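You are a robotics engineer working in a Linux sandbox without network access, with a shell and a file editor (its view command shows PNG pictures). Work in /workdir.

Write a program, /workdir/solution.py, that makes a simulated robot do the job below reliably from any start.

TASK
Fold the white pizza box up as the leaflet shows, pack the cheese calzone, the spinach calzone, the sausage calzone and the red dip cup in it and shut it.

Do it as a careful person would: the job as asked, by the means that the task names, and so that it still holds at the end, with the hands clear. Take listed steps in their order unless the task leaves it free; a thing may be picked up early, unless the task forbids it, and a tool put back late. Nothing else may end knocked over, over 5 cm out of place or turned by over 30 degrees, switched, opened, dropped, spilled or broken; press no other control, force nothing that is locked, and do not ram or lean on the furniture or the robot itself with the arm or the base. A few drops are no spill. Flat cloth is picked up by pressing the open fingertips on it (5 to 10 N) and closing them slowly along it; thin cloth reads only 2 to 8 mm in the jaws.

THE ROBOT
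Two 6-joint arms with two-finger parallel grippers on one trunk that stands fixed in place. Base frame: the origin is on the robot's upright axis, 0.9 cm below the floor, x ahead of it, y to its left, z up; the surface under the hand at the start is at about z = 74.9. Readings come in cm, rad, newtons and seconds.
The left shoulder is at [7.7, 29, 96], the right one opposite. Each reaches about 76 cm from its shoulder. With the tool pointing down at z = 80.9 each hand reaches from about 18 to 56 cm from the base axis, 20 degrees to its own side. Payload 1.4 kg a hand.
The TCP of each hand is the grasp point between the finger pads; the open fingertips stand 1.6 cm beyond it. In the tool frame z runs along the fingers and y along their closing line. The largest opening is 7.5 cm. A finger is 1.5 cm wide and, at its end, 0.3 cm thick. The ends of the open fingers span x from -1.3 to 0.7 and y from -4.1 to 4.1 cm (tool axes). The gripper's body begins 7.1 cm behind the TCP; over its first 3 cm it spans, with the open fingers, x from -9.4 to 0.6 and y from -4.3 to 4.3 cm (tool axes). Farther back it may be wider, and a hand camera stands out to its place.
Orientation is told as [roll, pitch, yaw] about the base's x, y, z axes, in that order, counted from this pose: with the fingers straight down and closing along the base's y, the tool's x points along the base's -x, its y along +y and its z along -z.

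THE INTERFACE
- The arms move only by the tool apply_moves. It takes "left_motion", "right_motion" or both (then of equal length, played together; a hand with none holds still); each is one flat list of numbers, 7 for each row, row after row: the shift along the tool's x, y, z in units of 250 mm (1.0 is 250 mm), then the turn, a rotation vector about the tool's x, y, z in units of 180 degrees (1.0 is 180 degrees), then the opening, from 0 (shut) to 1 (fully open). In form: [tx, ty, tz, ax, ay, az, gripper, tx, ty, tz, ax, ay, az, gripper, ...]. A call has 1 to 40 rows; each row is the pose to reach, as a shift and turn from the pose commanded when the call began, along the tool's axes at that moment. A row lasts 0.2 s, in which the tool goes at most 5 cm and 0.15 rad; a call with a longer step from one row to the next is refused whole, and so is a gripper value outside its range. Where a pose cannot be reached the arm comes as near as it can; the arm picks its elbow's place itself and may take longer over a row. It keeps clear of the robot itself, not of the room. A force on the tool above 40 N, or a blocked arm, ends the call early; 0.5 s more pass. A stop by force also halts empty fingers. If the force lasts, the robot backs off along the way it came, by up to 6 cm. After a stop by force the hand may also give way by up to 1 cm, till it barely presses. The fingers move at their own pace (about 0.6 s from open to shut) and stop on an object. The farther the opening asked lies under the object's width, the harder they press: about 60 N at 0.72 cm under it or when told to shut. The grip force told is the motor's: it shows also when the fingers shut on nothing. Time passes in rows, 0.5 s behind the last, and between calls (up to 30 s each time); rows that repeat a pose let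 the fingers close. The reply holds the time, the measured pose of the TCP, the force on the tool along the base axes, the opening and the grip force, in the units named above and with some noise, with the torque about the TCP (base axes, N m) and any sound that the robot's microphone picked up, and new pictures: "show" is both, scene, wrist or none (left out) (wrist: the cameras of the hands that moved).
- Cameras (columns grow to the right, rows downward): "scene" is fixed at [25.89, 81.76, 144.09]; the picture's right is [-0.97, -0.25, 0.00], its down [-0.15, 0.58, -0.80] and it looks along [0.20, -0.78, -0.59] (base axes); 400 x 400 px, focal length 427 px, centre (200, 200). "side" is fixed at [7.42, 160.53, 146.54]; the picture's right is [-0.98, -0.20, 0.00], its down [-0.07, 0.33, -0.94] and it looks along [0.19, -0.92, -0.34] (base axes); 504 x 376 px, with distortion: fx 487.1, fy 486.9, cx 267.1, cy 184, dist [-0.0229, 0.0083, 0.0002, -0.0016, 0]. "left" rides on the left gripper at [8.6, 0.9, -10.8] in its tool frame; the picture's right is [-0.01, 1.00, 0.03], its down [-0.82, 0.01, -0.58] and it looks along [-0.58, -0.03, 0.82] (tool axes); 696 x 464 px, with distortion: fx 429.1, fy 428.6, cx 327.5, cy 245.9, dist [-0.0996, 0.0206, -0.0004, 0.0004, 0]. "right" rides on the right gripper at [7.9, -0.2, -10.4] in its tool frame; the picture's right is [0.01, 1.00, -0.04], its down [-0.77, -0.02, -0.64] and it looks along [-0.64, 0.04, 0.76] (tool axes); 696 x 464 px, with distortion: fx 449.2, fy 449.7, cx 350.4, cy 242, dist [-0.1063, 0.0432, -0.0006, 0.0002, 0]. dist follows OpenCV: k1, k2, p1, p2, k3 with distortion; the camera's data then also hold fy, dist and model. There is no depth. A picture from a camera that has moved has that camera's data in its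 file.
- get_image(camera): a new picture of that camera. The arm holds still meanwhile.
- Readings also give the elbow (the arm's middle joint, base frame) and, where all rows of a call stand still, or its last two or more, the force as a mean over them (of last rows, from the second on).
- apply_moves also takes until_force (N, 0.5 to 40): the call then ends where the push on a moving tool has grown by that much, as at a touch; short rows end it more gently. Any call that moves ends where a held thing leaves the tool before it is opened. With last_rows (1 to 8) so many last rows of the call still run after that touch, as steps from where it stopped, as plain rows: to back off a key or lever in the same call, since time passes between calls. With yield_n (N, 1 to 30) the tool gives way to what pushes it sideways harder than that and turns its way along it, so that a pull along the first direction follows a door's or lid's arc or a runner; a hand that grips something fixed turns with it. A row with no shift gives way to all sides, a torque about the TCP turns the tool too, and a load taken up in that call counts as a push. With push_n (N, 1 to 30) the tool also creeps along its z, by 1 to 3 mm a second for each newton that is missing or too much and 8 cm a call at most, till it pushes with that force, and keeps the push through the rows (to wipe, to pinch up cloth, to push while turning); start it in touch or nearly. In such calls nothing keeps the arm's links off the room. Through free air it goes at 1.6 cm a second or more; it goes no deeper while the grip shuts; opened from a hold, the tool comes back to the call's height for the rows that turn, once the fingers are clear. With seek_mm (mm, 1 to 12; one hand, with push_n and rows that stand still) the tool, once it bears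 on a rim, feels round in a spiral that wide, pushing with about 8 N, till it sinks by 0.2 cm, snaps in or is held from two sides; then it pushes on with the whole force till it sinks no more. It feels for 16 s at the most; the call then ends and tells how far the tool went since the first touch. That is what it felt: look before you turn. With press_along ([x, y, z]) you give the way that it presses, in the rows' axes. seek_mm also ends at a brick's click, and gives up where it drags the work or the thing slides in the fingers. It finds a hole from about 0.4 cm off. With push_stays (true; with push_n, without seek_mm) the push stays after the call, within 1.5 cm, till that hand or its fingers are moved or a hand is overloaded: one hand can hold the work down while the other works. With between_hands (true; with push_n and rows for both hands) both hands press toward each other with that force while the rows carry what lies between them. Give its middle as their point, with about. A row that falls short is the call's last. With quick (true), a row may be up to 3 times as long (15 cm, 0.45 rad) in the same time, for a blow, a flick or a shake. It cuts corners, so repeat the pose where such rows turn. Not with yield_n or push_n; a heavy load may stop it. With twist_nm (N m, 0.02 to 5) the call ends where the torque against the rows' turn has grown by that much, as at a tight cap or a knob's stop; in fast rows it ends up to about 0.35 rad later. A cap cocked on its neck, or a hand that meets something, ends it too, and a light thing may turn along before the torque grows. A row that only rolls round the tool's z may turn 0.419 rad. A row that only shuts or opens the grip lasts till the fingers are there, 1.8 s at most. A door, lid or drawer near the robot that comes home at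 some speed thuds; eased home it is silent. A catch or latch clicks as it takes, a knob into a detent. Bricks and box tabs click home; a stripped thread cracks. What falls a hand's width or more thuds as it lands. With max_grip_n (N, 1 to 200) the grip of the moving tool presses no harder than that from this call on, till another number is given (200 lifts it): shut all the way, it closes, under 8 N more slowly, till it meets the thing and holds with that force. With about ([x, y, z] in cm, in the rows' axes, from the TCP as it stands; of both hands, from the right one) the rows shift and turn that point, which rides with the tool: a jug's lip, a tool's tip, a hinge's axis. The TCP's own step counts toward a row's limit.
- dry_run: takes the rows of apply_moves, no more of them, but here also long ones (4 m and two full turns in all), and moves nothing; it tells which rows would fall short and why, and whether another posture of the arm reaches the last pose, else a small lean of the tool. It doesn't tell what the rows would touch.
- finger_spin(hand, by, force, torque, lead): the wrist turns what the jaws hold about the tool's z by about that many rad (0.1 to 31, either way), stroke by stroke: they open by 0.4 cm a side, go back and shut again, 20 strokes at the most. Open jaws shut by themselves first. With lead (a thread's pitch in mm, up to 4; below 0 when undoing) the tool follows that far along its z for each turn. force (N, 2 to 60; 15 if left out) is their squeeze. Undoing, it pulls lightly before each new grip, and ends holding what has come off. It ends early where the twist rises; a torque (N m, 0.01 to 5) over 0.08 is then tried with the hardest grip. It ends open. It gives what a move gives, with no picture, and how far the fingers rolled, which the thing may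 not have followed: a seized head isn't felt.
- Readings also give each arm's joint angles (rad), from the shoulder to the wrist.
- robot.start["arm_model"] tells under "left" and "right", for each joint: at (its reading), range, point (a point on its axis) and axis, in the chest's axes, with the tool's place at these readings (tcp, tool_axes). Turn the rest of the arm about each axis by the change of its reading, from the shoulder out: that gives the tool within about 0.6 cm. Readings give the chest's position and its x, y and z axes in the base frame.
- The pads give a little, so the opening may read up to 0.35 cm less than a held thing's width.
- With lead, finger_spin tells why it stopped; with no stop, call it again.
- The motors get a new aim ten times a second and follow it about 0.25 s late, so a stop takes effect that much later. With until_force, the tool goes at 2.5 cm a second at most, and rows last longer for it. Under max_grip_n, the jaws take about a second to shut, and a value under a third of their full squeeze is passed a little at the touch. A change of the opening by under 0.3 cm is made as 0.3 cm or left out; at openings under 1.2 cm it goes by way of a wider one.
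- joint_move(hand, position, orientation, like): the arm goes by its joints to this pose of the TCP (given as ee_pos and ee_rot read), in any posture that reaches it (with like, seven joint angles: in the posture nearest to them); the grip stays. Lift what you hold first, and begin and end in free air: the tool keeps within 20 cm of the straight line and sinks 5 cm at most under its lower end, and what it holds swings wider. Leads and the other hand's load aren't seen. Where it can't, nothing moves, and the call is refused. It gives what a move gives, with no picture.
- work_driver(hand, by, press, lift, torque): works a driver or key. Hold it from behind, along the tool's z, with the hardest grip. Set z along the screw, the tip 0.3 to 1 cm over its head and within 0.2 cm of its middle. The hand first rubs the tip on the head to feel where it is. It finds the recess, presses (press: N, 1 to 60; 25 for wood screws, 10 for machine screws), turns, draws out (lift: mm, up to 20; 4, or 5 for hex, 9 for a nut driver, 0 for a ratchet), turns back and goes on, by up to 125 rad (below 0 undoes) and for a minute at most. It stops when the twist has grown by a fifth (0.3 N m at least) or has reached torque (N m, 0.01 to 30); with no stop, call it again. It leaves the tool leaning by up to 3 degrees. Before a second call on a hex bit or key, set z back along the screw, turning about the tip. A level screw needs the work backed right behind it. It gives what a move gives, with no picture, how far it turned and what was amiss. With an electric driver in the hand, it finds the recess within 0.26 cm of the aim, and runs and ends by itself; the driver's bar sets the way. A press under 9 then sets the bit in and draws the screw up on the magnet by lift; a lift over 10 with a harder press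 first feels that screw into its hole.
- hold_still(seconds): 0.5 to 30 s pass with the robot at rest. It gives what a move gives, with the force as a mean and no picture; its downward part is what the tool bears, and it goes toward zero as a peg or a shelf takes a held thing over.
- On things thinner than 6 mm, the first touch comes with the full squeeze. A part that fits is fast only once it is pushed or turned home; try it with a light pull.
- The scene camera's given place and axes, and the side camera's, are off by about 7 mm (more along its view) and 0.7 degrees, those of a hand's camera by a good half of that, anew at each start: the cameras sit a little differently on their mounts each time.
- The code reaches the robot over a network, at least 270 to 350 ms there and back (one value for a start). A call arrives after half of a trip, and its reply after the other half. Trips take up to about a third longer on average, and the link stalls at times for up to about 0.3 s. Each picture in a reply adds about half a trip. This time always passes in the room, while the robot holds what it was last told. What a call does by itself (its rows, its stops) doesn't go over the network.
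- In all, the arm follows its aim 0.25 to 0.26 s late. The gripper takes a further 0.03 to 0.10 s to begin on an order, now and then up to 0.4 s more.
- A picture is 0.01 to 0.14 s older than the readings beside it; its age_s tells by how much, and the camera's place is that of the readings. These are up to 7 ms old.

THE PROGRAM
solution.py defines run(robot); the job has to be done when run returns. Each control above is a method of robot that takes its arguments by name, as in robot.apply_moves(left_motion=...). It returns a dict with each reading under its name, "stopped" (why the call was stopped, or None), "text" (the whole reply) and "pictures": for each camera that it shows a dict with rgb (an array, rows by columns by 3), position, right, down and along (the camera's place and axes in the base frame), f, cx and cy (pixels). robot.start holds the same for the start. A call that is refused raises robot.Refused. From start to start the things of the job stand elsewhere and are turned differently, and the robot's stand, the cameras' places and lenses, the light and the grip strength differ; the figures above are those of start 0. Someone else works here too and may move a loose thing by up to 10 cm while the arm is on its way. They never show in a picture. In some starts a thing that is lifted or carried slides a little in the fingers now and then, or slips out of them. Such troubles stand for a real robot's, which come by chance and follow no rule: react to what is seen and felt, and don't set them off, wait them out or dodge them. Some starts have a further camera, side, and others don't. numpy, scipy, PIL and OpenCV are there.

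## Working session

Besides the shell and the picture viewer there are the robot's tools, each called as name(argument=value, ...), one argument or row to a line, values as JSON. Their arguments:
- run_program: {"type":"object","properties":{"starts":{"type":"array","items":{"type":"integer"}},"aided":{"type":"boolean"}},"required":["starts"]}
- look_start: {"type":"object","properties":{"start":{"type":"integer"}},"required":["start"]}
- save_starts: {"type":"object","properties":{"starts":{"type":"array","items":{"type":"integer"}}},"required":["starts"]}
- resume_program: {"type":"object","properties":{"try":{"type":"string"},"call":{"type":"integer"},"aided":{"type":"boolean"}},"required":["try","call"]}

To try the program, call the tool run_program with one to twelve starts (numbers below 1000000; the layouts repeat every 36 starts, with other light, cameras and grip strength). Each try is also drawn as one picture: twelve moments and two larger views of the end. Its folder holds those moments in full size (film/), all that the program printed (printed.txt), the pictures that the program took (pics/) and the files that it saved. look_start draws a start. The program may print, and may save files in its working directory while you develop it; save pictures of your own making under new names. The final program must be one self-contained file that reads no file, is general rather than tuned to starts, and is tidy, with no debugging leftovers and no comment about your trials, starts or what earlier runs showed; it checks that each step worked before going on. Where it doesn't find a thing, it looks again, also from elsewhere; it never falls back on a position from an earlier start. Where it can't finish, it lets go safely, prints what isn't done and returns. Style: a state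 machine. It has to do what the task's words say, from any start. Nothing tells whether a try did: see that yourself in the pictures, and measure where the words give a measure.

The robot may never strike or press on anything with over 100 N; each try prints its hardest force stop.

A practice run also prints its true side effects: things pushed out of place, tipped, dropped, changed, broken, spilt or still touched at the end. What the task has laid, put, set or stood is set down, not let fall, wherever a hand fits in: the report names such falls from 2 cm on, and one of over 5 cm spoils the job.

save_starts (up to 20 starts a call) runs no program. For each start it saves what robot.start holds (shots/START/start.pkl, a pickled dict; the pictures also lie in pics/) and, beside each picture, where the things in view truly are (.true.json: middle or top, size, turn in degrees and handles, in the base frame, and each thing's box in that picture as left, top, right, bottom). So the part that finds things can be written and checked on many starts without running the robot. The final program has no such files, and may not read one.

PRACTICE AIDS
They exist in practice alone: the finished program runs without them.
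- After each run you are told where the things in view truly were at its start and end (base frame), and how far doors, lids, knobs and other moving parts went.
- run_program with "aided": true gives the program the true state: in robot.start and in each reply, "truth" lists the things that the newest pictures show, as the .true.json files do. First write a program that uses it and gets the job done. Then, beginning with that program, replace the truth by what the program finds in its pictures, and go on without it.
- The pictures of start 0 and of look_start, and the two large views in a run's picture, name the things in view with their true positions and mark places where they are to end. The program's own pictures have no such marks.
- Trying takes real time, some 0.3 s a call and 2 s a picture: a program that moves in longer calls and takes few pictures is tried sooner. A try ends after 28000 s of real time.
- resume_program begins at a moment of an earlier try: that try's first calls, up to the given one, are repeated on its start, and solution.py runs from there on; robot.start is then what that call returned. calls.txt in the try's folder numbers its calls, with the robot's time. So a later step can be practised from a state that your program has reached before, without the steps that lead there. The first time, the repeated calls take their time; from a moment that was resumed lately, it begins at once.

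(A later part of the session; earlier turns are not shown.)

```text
truly, at the start (base frame, cm): white pizza box middle [30.9, 7.0, 74.5], turned -141.0 degrees; cheese calzone middle [47.7, 41.8, 75.4], turned -4.0 degrees; white pizza box inside top [31.0, 6.9, 74.6], turned -141.0 degrees; spinach calzone middle [32.7, 47.2, 75.4], turned -72.0 degrees; sausage calzone middle [60.7, -30.0, 75.4], turned -110.0 degrees; red dip cup middle [51.5, -45.1, 75.6], turned -151.0 degrees; white pizza box left front ear middle [32.5, 25.4, 74.5], turned to -0.0 degrees (shut 90.0, open 0.0); white pizza box left side middle [40.9, 15.1, 74.5], turned to 0.0 degrees (shut 90.0, open 0.0); white pizza box front wall middle [22.5, 17.4, 74.5], turned to -0.0 degrees (shut 90.0, open 0.0); white pizza box wall top middle [20.6, 19.7, 74.5], turned to -0.0 degrees (shut 90.0, open 0.0); white pizza box inner wall middle [18.8, 22.0, 74.5], turned to 0.0 degrees (shut 90.0, open 0.0); white pizza box left back ear middle [49.2, 4.7, 74.5], turned to 0.0 degrees (shut 90.0, open 0.0); white pizza box back wall middle [39.3, -3.4, 74.5], turned to -0.0 degrees (shut 90.0, open 0.0); white pizza box right front ear middle [12.6, 9.3, 74.5], turned to -0.0 degrees (shut 90.0, open 0.0); white pizza box right side middle [20.9, -1.0, 74.5], turned to 0.0 degrees (shut 90.0, open 0.0); leaflet middle [67.9, 14.2, 87.6], turned -80.0 degrees
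truly, at the end (base frame, cm): white pizza box middle [41.7, 15.0, 74.5], turned -179.0 degrees; cheese calzone middle [44.8, 20.0, 75.7], turned 1.0 degrees; white pizza box inside top [41.7, 14.8, 74.6], turned -179.0 degrees; spinach calzone middle [36.5, 18.3, 75.7], turned 91.0 degrees; sausage calzone middle [46.8, 11.5, 75.7], turned -96.0 degrees; white pizza box wall top middle [41.5, 25.3, 79.9], turned to 80.9 degrees (shut 90.0, open 0.0); white pizza box front wall middle [41.5, 25.7, 77.2], turned to 89.5 degrees (shut 90.0, open 0.0); white pizza box inner wall middle [41.6, 25.0, 77.3], turned to 98.3 degrees (shut 90.0, open 0.0); white pizza box lid flap middle [41.6, 24.5, 76.9], turned to 86.3 degrees (shut 90.0, open 0.0); filling hopper middle [48.3, -62.3, 77.6], turned 61.0 degrees; white pizza box left front ear middle [48.8, 25.5, 77.2], turned to 89.6 degrees (shut 90.0, open 0.0); white pizza box right side middle [31.6, 14.8, 77.2], turned to 89.6 degrees (shut 90.0, open 0.0); white pizza box right lid wing middle [32.0, 14.4, 77.3], turned to 89.3 degrees (shut 90.0, open 0.0); white pizza box lid middle [41.8, 14.3, 79.5], turned to 93.7 degrees (shut 90.0, open 0.0); yellow finger guard middle [56.2, -68.0, 77.5], turned 79.0 degrees; white pizza box left lid wing middle [51.2, 14.8, 77.4], turned to 97.5 degrees (shut 90.0, open 0.0)
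truly, parts that move: white pizza box left front ear turns from 90 (shut) to 0 (open) degrees: -0 at the start, -14 to 156.2 on the way, 89.6 at the end; white pizza box left side turns from 90 (shut) to 0 (open) degrees: 0 at the start, 0 to 141.4 on the way, 89.6 at the end; white pizza box front wall turns from 90 (shut) to 0 (open) degrees: -0 at the start, -0.1 to 91.1 on the way, 89.5 at the end; white pizza box wall top turns from 90 (shut) to 0 (open) degrees: -0 at the start, -0 to 81.1 on the way, 80.9 at the end; white pizza box inner wall turns from 90 (shut) to 0 (open) degrees: 0 at the start, -0.2 to 124.4 on the way, 98.3 at the end; white pizza box left back ear turns from 90 (shut) to 0 (open) degrees: 0 at the start, -14 to 170.2 on the way, 90.3 at the end; white pizza box back wall turns from 90 (shut) to 0 (open) degrees: -0 at the start, -0.9 to 90.5 on the way, 88.2 at the end; white pizza box right front ear turns from 90 (shut) to 0 (open) degrees: -0 at the start, -17.2 to 155.5 on the way, 89.7 at the end
[666] END CHECK faults 0 cpu 174

start 379: the program ran to its end; ended at 2218 s after 743 calls; force stops 0; side effects: none; picture: runs/089_start379/film.png
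truly, at the start (base frame, cm): white pizza box middle [49.1, 9.8, 74.9], turned 173.0 degrees; cheese calzone middle [46.2, 35.3, 75.8], turned -166.0 degrees; white pizza box inside top [49.1, 9.6, 75.1], turned 173.0 degrees; spinach calzone middle [65.7, 48.4, 75.8], turned 109.0 degrees; sausage calzone middle [65.0, -41.9, 75.8], turned 44.0 degrees; red dip cup middle [66.8, -30.0, 76.1], turned -57.0 degrees; white pizza box lid flap middle [44.6, -28.4, 74.9], turned to 0.0 degrees (shut 90.0, open 0.0); white pizza box right front ear middle [37.9, 24.5, 74.9], turned to -0.0 degrees (shut 90.0, open 0.0); white pizza box right lid wing middle [34.3, -15.1, 74.9], turned to 0.0 degrees (shut 90.0, open 0.0); white pizza box lid middle [46.0, -16.2, 74.9], turned to 0.0 degrees (shut 90.0, open 0.0); white pizza box inner wall middle [51.4, 28.9, 74.9], turned to -0.0 degrees (shut 90.0, open 0.0); white pizza box wall top middle [51.0, 26.0, 74.9], turned to -0.0 degrees (shut 90.0, open 0.0); white pizza box front wall middle [50.7, 23.0, 74.9], turned to -0.0 degrees (shut 90.0, open 0.0)
truly, at the end (base frame, cm): white pizza box middle [42.1, 6.2, 74.9], turned 175.0 degrees; cheese calzone middle [37.1, 10.0, 76.1], turned -94.0 degrees; white pizza box inside top [42.1, 6.1, 75.1], turned 175.0 degrees; spinach calzone middle [46.9, 2.7, 76.1], turned 86.0 degrees; sausage calzone middle [45.3, 11.8, 76.1], turned 176.0 degrees; red dip cup middle [36.5, 1.5, 76.4], turned 29.0 degrees; white pizza box lid flap middle [42.8, 14.6, 91.2], turned to -13.2 degrees (shut 90.0, open 0.0); white pizza box right front ear middle [35.7, 17.1, 77.6], turned to 89.6 degrees (shut 90.0, open 0.0); white pizza box wall top middle [42.9, 16.6, 80.3], turned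 to 82.0 degrees (shut 90.0, open 0.0); white pizza box front wall middle [43.0, 16.9, 77.6], turned to 89.5 degrees (shut 90.0, open 0.0); white pizza box inner wall middle [42.9, 16.2, 77.7], turned to 97.1 degrees (shut 90.0, open 0.0); white pizza box right lid wing middle [32.4, 6.1, 83.3], turned to 89.7 degrees (shut 90.0, open 0.0); white pizza box left front ear middle [50.1, 16.0, 77.6], turned to 89.6 degrees (shut 90.0, open 0.0); white pizza box right side middle [32.0, 7.0, 77.6], turned to 89.6 degrees (shut 90.0, open 0.0); white pizza box lid middle [41.9, 4.1, 85.0], turned to 67.6 degrees (shut 90.0, open 0.0)
truly, parts that move: white pizza box lid flap turns from 90 (shut) to 0 (open) degrees: 0 at the start, -68.4 to 132.1 on the way, -13.2 at the end; white pizza box right front ear turns from 90 (shut) to 0 (open) degrees: -0 at the start, -21.5 to 144.1 on the way, 89.6 at the end; white pizza box right lid wing turns from 90 (shut) to 0 (open) degrees: 0 at the start, 0 to 162.4 on the way, 89.7 at the end; white pizza box lid turns from 90 (shut) to 0 (open) degrees: 0 at the start, -3.6 to 94.4 on the way, 67.6 at the end; white pizza box inner wall turns from 90 (shut) to 0 (open) degrees: -0 at the start, -0 to 127.9 on the way, 97.1 at the end; white pizza box wall top turns from 90 (shut) to 0 (open) degrees: -0 at the start, -0.3 to 82.7 on the way, 82 at the end; white pizza box front wall turns from 90 (shut) to 0 (open) degrees: -0 at the start, -0.1 to 95.7 on the way, 89.5 at the end; white pizza box right side turns from 90 (shut) to 0 (open) degrees: 0 at the start, 0 to 144.1 on the way, 89.6 at the end
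Not done: shut the lid, check the shut box. Last trouble: right arm: stopped in row 5 (right hand): the held thing left the tool; the commanded pose is now the measured one.
[743] END SHUT faults 1 cpu 180

start 388: the program ran to its end; ended at 2110 s after 677 calls; force stops 0; side effects: none; picture: runs/089_start388/film.png
truly, at the start (base frame, cm): white pizza box middle [38.7, 10.2, 74.8], turned -160.0 degrees; cheese calzone middle [65.9, -23.8, 75.7], turned 93.0 degrees; white pizza box inside top [38.7, 10.0, 75.0], turned -160.0 degrees; spinach calzone middle [35.0, 40.5, 75.7], turned 86.0 degrees; sausage calzone middle [21.6, 43.4, 75.7], turned 126.0 degrees; red dip cup middle [39.1, -40.0, 76.0], turned 82.0 degrees; white pizza box front wall middle [34.2, 22.7, 74.8], turned to -0.0 degrees (shut 90.0, open 0.0); white pizza box wall top middle [33.2, 25.5, 74.8], turned to -0.0 degrees (shut 90.0, open 0.0); white pizza box inner wall middle [32.2, 28.3, 74.8], turned to 0.0 degrees (shut 90.0, open 0.0); white pizza box right front ear middle [22.1, 18.3, 74.8], turned to -0.0 degrees (shut 90.0, open 0.0); white pizza box left front ear middle [46.2, 27.0, 74.8], turned to -0.0 degrees (shut 90.0, open 0.0); white pizza box right side middle [26.6, 5.8, 74.8], turned to 0.0 degrees (shut 90.0, open 0.0); white pizza box left side middle [50.7, 14.5, 74.8], turned to 0.0 degrees (shut 90.0, open 0.0); white pizza box back wall middle [43.1, -2.4, 74.8], turned to -0.0 degrees (shut 90.0, open 0.0); white pizza box right lid wing middle [36.5, -18.8, 74.8], turned to 0.0 degrees (shut 90.0, open 0.0); white pizza box right back ear middle [31.1, -6.6, 74.8], turned to 0.0 degrees (shut 90.0, open 0.0)
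truly, at the end (base frame, cm): white pizza box middle [44.0, 14.9, 74.8], turned 178.0 degrees; cheese calzone middle [39.0, 18.6, 76.0], turned -86.0 degrees; white pizza box inside top [44.0, 14.8, 75.0], turned 178.0 degrees; spinach calzone middle [40.3, 9.3, 76.0], turned -2.0 degrees; sausage calzone middle [47.1, 20.1, 76.0], turned 177.0 degrees; red dip cup middle [48.9, 9.5, 76.3], turned 48.0 degrees; white pizza box wall top middle [44.4, 25.3, 80.2], turned to 80.3 degrees (shut 90.0, open 0.0); white pizza box front wall middle [44.4, 25.6, 77.5], turned to 89.6 degrees (shut 90.0, open 0.0); white pizza box inner wall middle [44.4, 24.9, 77.7], turned to 98.9 degrees (shut 90.0, open 0.0); white pizza box lid flap middle [44.3, 24.5, 77.3], turned to 85.8 degrees (shut 90.0, open 0.0); white pizza box right side middle [33.9, 15.3, 77.5], turned to 89.6 degrees (shut 90.0, open 0.0); white pizza box right lid wing middle [34.3, 14.9, 77.7], turned to 90.3 degrees (shut 90.0, open 0.0); white pizza box left front ear middle [51.6, 25.0, 77.5], turned to 89.6 degrees (shut 90.0, open 0.0); white pizza box lid middle [44.0, 14.2, 79.8], turned to 94.0 degrees (shut 90.0, open 0.0); white pizza box left lid wing middle [53.4, 14.2, 77.7], turned to 98.6 degrees (shut 90.0, open 0.0); white pizza box left side middle [54.2, 14.6, 77.5], turned to 89.6 degrees (shut 90.0, open 0.0)
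truly, parts that move: white pizza box front wall turns from 90 (shut) to 0 (open) degrees: -0 at the start, -0.1 to 94.5 on the way, 89.6 at the end; white pizza box wall top turns from 90 (shut) to 0 (open) degrees: -0 at the start, -0.4 to 80.6 on the way, 80.3 at the end; white pizza box inner wall turns from 90 (shut) to 0 (open) degrees: 0 at the start, -0.1 to 122.7 on the way, 98.9 at the end; white pizza box right front ear turns from 90 (shut) to 0 (open) degrees: -0 at the start, -17.1 to 151.9 on the way, 89.6 at the end; white pizza box left front ear turns from 90 (shut) to 0 (open) degrees: -0 at the start, -7.1 to 148.3 on the way, 89.6 at the end; white pizza box right side turns from 90 (shut) to 0 (open) degrees: 0 at the start, 0 to 142.5 on the way, 89.6 at the end; white pizza box left side turns from 90 (shut) to 0 (open) degrees: 0 at the start, 0 to 138.1 on the way, 89.6 at the end; white pizza box back wall turns from 90 (shut) to 0 (open) degrees: -0 at the start, -0.1 to 90.5 on the way, 87.8 at the end
[677] END CHECK faults 0 cpu 170

start 393: the program ran to its end; ended at 2364 s after 784 calls; force stops 0; side effects: none; picture: runs/089_start393/film.png
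truly, at the start (base frame, cm): white pizza box middle [42.6, 5.1, 73.7], turned 162.0 degrees; cheese calzone middle [72.1, 27.6, 74.5], turned -65.0 degrees; white pizza box inside top [42.5, 5.0, 73.8], turned 162.0 degrees; spinach calzone middle [57.3, 49.6, 74.5], turned 163.0 degrees; sausage calzone middle [21.4, -38.3, 74.5], turned 55.0 degrees; red dip cup middle [39.3, -42.6, 74.8], turned 166.0 degrees; white pizza box back wall middle [38.5, -7.5, 73.7], turned to -0.0 degrees (shut 90.0, open 0.0); white pizza box lid middle [34.6, -19.7, 73.7], turned to 0.0 degrees (shut 90.0, open 0.0); white pizza box right back ear middle [26.3, -3.6, 73.7], turned to 0.0 degrees (shut 90.0, open 0.0); white pizza box right lid wing middle [23.2, -16.5, 73.7], turned to 0.0 degrees (shut 90.0, open 0.0); white pizza box left lid wing middle [45.7, -23.7, 73.7], turned to 0.0 degrees (shut 90.0, open 0.0); white pizza box left back ear middle [50.7, -11.4, 73.7], turned to 0.0 degrees (shut 90.0, open 0.0); white pizza box right side middle [30.4, 9.1, 73.7], turned to 0.0 degrees (shut 90.0, open 0.0); white pizza box lid flap middle [30.8, -31.5, 73.7], turned to 0.0 degrees (shut 90.0, open 0.0); white pizza box left side middle [54.8, 1.2, 73.7], turned to 0.0 degrees (shut 90.0, open 0.0); leaflet middle [64.1, -23.2, 86.8], turned -113.0 degrees
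truly, at the end (base frame, cm): white pizza box middle [42.8, 14.3, 73.7], turned -180.0 degrees; cheese calzone middle [46.1, 19.7, 74.8], turned 0.0 degrees; white pizza box inside top [42.8, 14.2, 73.8], turned -180.0 degrees; spinach calzone middle [38.0, 18.4, 74.8], turned 88.0 degrees; sausage calzone middle [48.0, 11.7, 74.8], turned -85.0 degrees; red dip cup middle [37.7, 8.4, 75.1], turned -103.0 degrees; filling hopper middle [16.6, -57.0, 76.8], turned 85.0 degrees; white pizza box right front ear middle [35.5, 24.6, 76.3], turned to 89.6 degrees (shut 90.0, open 0.0); white pizza box wall top middle [42.7, 24.7, 79.0], turned to 81.1 degrees (shut 90.0, open 0.0); white pizza box front wall middle [42.7, 25.0, 76.3], turned to 89.5 degrees (shut 90.0, open 0.0); yellow finger guard middle [22.4, -68.4, 76.7], turned 66.0 degrees; white pizza box inner wall middle [42.7, 24.3, 76.5], turned to 98.1 degrees (shut 90.0, open 0.0); white pizza box lid flap middle [42.7, 23.8, 76.1], turned to 85.8 degrees (shut 90.0, open 0.0); yellow finger guard middle [26.1, -70.1, 76.7], turned 66.0 degrees; slotted block middle [24.3, -69.2, 74.4], turned 66.0 degrees; white pizza box left front ear middle [50.0, 24.7, 76.3], turned to 89.6 degrees (shut 90.0, open 0.0)
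truly, parts that move: white pizza box back wall turns from 90 (shut) to 0 (open) degrees: -0 at the start, -0.5 to 90.5 on the way, 87.8 at the end; white pizza box lid turns from 90 (shut) to 0 (open) degrees: 0 at the start, -3.5 to 94.1 on the way, 94.1 at the end; white pizza box right back ear turns from 90 (shut) to 0 (open) degrees: 0 at the start, -21.3 to 165.1 on the way, 89.5 at the end; white pizza box right lid wing turns from 90 (shut) to 0 (open) degrees: 0 at the start, 0 to 172 on the way, 89.4 at the end; white pizza box left lid wing turns from 90 (shut) to 0 (open) degrees: 0 at the start, 0 to 172 on the way, 97.6 at the end; white pizza box left back ear turns from 90 (shut) to 0 (open) degrees: 0 at the start, -11.9 to 161.6 on the way, 89.5 at the end; white pizza box right side turns from 90 (shut) to 0 (open) degrees: 0 at the start, 0 to 144 on the way, 89.6 at the end; white pizza box lid flap turns from 90 (shut) to 0 (open) degrees: 0 at the start, 0 to 128.2 on the way, 85.8 at the end
Not done: shut the lid, check the shut box. Last trouble: the box has moved.
[784] END SHUT faults 1 cpu 204
```

```bash
cd /workdir && ls && ls runs 2>/dev/null | tail -20; wc -l dev/*.py; cat mk; cat ln
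```

```text
__pycache__
blob
cases
dev
ln
lp
mk
mockall
old
pics
runs
shots
solution.py
start0
tmp
tools
088_start2
088_start21
088_start27
088_start31
088_start5
088_start6
088_start8
088_start9
089_start362
089_start364
089_start365
089_start367
089_start369
089_start370
089_start371
089_start372
089_start374
089_start379
089_start388
089_start393
   276 dev/arm.py
     2 dev/blob.py
   111 dev/box.py
    62 dev/cam.py
   182 dev/cell.py
   158 dev/dev.py
   383 dev/folds.py
    18 dev/head.py
   271 dev/job.py
   176 dev/kin.py
   162 dev/lid.py
   231 dev/pack.py
   323 dev/plan.py
   332 dev/see.py
    82 dev/solid.py
   147 dev/things.py
    51 dev/x1.py
    22 dev/x2.py
     3 dev/x3.py
     9 dev/x4.py
    33 dev/x5.py
    11 dev/x6.py
     9 dev/x7.py
  3054 total
#!/bin/bash
# ./mk [extra dev modules]   or   ./mk final
cd /workdir; M="head kin cam box solid see things arm cell plan folds lid pack job"
if [ "$1" != final ]; then M="$M $@ dev"; fi
python3 - $M <<'P'
import sys
open('solution.py','w').write('\n\n\n'.join(open(f'dev/{m}.py').read().strip('\n') for m in sys.argv[1:])+'\n')
P
python3 -m py_compile solution.py
#!/bin/bash
# ./ln RUN [grep] : notes
for d in /workdir/runs/$1*; do echo "== ${d##*/}"; grep -E "${2:-.}" $d/notes.txt | cut -c1-${3:-190}; done
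```

```bash
cd /workdir && ./ln 089 'FAULT|MISREAD|Shut|Lift|CHECK' 220
```

```text
== 089_start362
[32] FAULT SIDES right arm: stopped in row 9 (right hand): the force on the tool passed its limit at 40 N (the readings are fro
[102]   MISREAD fe+=-25(-35)
[563] FAULT PACK right arm: stopped in row 17 (right hand): the held thing left the tool; the commanded pose is now the measure
== 089_start364
[33]   MISREAD flap=0(105)
[460] FAULT PACK the calzone is not between the fingers
[562] 547 LiftLid lid r(1,29,1,-20,0) l(-20,1) v0.64 ^6 back=6(7) lid=-4(-4) flap=69(69) w+=89(91) w-=100(103) be+=90(92) be-=88(87) | 45.2 15.8 176 e-0.5,0.2,1
[600]   MISREAD flap=88(69) be+=90(100)
[600] 562 ShutLid lid r(30,-1,-4,13) l(-20,1) v0.76 ^92 back=90(88) lid=92(93) flap=88(88) w+=89(91) w-=100(103) be+=90(90) be-=90(89) | 46.1 16.4 177 e-0.6,0.4,0
[605] CHECK [46.  14.9 74.5] 177 ([45.5, 16.8, 74.3], 177.0) inland 14.7 ca[41. 10.] ca[48. 20.] ca[40. 19.] cu[50. 10.] back=90(89) lid=92(91)
[605] END CHECK faults 1 cpu 151
== 089_start365
[420] FAULT FLAPS right arm: the arm would meet the other arm
[507] FAULT PACK the cup is not between the fingers
[520]   MISREAD be+=89(79)
== 089_start367
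[69]   MISREAD be+=-36(0)
[478]   MISREAD be+=87(79)
[585] 569 LiftLid lid r(1,29,1,-20,0) l(-20,1) v0.65 ^7 back=5(3) lid=-4(0) flap=73(69) w+=90(90) w-=93(94) be+=87(90) be-=94(91) | 39.6 15.9 187 e0.3,-0.3,-1
[623]   MISREAD back=88(99) lid=92(80) flap=87(69) be-=90(99)
[623] 585 ShutLid lid r(30,-1,0,11.5) l(-10,1) v0.83 ^92 back=88(88) lid=92(92) flap=87(87) w+=90(94) w-=93(94) be+=90(96) be-=90(90) | 40.2 16.2 188 e0.2,0.0,-0
[627]   MISREAD be+=90(99)
[628] CHECK [40.1 16.2 74.3] 189 ([40.4, 16.2, 73.8], -172.0) inland 17.6 ca[45. 13.] ca[37.  9.] ca[34. 18.] cu[44. 21.] back=88(87) lid=92(92)
[628] END CHECK faults 0 cpu 156
== 089_start369
[87]   MISREAD be+=-8(0)
[489] FAULT PACK the cup is not between the fingers
[606] 591 LiftLid lid r(1,29,1,-20,0) l(-20,1) v0.65 ^7 back=5(3) lid=-4(0) flap=72(72) w+=90(91) w-=98(99) be+=88(88) be-=90(95) | 43.1 14.1 179 e0.1,0.0,0
[644]   MISREAD flap=86(71) be+=90(99)
[644] 606 ShutLid lid r(20,-1,-4,13) l(-10,1) v0.84 ^94 back=88(87) lid=94(95) flap=86(86) w+=90(91) w-=98(100) be+=90(90) be-=90(92) | 43.3 14.3 180 e0.2,0.1,0
[649] CHECK [43.5 14.  75.4] 180 ([43.5, 14.4, 75.0], 180.0) inland 22.8 ca[48. 10.] ca[40.  8.] ca[39. 17.] cu[48. 18.] back=88(86) lid=94(101)
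[649] END CHECK faults 1 cpu 155
== 089_start370
[88] FAULT SIDES left arm: the arm would meet the robot's body
[545] 528 LiftLid lid r(1,29,1,-20,0) l(-20,1) v0.65 ^8 back=6(4) lid=-4(0) flap=72(71) w+=90(90) w-=100(103) be+=88(90) be-=88(90) | 42.7 15.3 176 e0.5,-0.2,-0
[585]   MISREAD flap=87(70) be+=90(101) be-=90(100)
[585] 545 ShutLid lid r(30,-1,0,11.5) l(-10,1) v0.83 ^93 back=89(85) lid=93(96) flap=87(87) w+=90(90) w-=100(102) be+=90(90) be-=90(90) | 43.8 16.5 179 e0.3,-0.3,-0
[589]   MISREAD be+=90(98) be-=90(98)
[590] CHECK [43.7 16.5 74.4] 179 ([44.1, 16.2, 74.4], 179.0) inland 24.4 ca[39. 10.] ca[48. 15.] ca[38. 19.] cu[48. 19.] back=89(85) lid=93(95)
[590] END CHECK faults 1 cpu 138
== 089_start371
[64] FAULT SIDES left arm: the arm would meet the robot's body
[96] FAULT SIDES left arm: the arm would meet the robot's body
[137] FAULT SIDES left arm: the arm would meet the robot's body
== 089_start372
[111]   MISREAD be+=-11(0)
[474] FAULT PACK right arm: stopped in row 5 (right hand): the held thing left the tool; the commanded pose is now the measured
[493] FAULT FIND_FOOD right arm: the arm would meet the robot's body
[582] 567 LiftLid lid r(1,29,1,-20,0) l(-20,1) v0.65 ^6 back=6(3) lid=-4(0) flap=76(71) w+=89(90) w-=96(95) be+=89(89) be-=88(87) | 42.9 14.7 176 e-0.2,0.2,1
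[621]   MISREAD flap=86(71)
[621] 582 ShutLid lid r(30,-1,0,11.5) l(-10,1) v0.83 ^94 back=88(86) lid=94(96) flap=86(86) w+=89(90) w-=95(97) be+=90(97) be-=90(87) | 43.0 15.2 179 e-0.0,0.1,-0
[625]   MISREAD be+=90(98)
[626] CHECK [43.1 15.1 74.8] 179 ([43.0, 15.3, 74.5], 179.0) inland 14.9 ca[46. 19.] ca[37. 18.] ca[48. 12.] cu[37. 10.] back=88(85) lid=94(95)
[626] END CHECK faults 2 cpu 151
== 089_start374
[622] 605 LiftLid lid r(1,29,1,-20,0) l(-20,1) v0.65 ^8 back=5(4) lid=-4(0) flap=74(69) w+=89(91) w-=98(101) be+=89(89) be-=90(90) | 42.3 14.7 178 e-1.1,-0.1,0
[661]   MISREAD flap=86(70) be+=90(99)
[661] 622 ShutLid lid r(30,-1,0,11.5) l(-20,1) v0.83 ^94 back=88(86) lid=94(94) flap=86(86) w+=89(93) w-=98(101) be+=90(90) be-=90(89) | 42.9 15.0 181 e-1.2,0.0,0
[665]   MISREAD be+=90(98)
[666] CHECK [42.9 14.9 74.7] 181 ([41.7, 15.0, 74.5], -179.0) inland 27.7 ca[45. 19.] ca[37. 18.] ca[47. 11.] cu[37.  9.] back=88(87) lid=94(94)
[666] END CHECK faults 0 cpu 174
== 089_start379
[96]   MISREAD be+=-7(21)
[520] FAULT PACK right arm: stopped in row 5 (right hand): the held thing left the tool; the commanded pose is now the measured
[611] 596 LiftLid lid r(1,29,1,-20,0) l(-20,1) v0.65 ^7 back=6(6) lid=-4(-3) flap=75(74) w+=90(89) w-=99(100) be+=87(89) be-=90(92) | 41.9 7.2 179 e0.3,0.2,-1
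[651]   MISREAD flap=31(74)
[651] 611 ShutLid lid r(10,-1,0,11.5) l(-10,1) v0.92 ^91 back=84(87) lid=64(66) flap=31(31) w+=90(89) w-=98(101) be+=89(89) be-=89(91) | 43.2 8.2 179 e-0.9,0.6,-0
[679]   MISREAD back=84(75) flap=-7(31)
[679] 651 ShutLid lid r(20,-1,-4,13) l(-10,1) v0.82 ^92 back=84(84) lid=65(66) flap=-7(-7) w+=90(89) w-=98(101) be+=89(89) be-=89(95) | 41.9 8.8 176 e0.4,-1.9,-1
[707]   MISREAD lid=67(85) flap=-13(3)
[707] 679 ShutLid lid r(0,-1,-4,13) l(-10,1) v0.76 ^94 back=84(82) lid=67(67) flap=-13(-13) w+=90(89) w-=98(101) be+=89(86) be-=89(95) | 43.0 6.4 176 e-0.8,0.0,-1
[736] 707 ShutLid lid r(0,-1,0,10) l(-10,1) v0.76 ^93 back=84(83) lid=68(68) flap=-13(-12) w+=90(89) w-=98(101) be+=89(86) be-=89(95) | 41.8 6.3 176 e0.3,-0.1,-1
== 089_start388
[412]   MISREAD w+=14(0)
[434]   MISREAD w+=24(0)
[631] 615 LiftLid lid r(1,29,1,-20,0) l(-20,1) v0.62 ^7 back=5(4) lid=-4(0) flap=74(70) w+=90(92) w-=99(101) be+=87(90) be-=89(87) | 42.4 15.2 177 e0.6,-0.8,0
[672]   MISREAD flap=86(70) be+=87(98)
[672] 631 ShutLid lid r(30,-1,0,11.5) l(-20,1) v0.83 ^94 back=88(85) lid=94(93) flap=86(86) w+=90(94) w-=99(100) be+=87(87) be-=90(88) | 43.5 15.4 179 e0.5,-0.5,-1
[676]   MISREAD be+=90(98)
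[677] CHECK [43.8 15.4 74.9] 178 ([44.0, 14.9, 74.8], 178.0) inland 22.5 ca[39.  9.] ca[38. 19.] ca[46. 20.] cu[47.  9.] back=88(87) lid=94(95)
[677] END CHECK faults 0 cpu 170
== 089_start393
[683] 666 LiftLid lid r(1,29,1,-20,0) l(-20,1) v0.65 ^7 back=5(2) lid=-4(0) flap=72(73) w+=89(90) w-=98(98) be+=86(88) be-=85(83) | 42.3 16.1 178 e0.3,-0.3,-0
[725]   MISREAD flap=86(72) be+=90(98)
[725] 683 ShutLid lid r(30,-1,0,11.5) l(-10,1) v0.83 ^94 back=88(85) lid=94(96) flap=86(86) w+=89(90) w-=98(98) be+=90(90) be-=90(96) | 42.6 16.0 180 e0.2,-0.6,1
[730] CHECK [42.6 14.5 73.8] 180 ([42.8, 15.4, 73.7], -179.0) inland 14.4 ca[38. 20.] ca[47. 21.] ca[47. 13.] cu[37. 10.] back=88(82) lid=94(95)
[732] 730 ShutLid lid r(20,-1,-4,13) l(-10,1) v0.82 ^94 back=88(82) lid=94(95) flap=86(86) w+=89(90) w-=98(98) be+=90(90) be-=90(96) | 42.6 14.5 180 e0.2,0.9,1
[732] FAULT SHUT the box has moved
[744]   MISREAD be+=90(99) be-=90(99)
[748] CHECK [42.7 14.5 73.9] 180 ([42.8, 15.4, 73.7], -179.0) inland 14.5 ca[38. 20.] ca[47. 21.] ca[47. 13.] cu[37. 10.] back=88(82) lid=94(95)
[777] 748 ShutLid lid r(10,-1,-4,10) l(-10,1) v0.71 ^94 back=88(83) lid=94(98) flap=86(86) w+=89(90) w-=98(98) be+=90(96) be-=90(96) | 42.8 15.1 180 e0.0,-0.8,-0
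```

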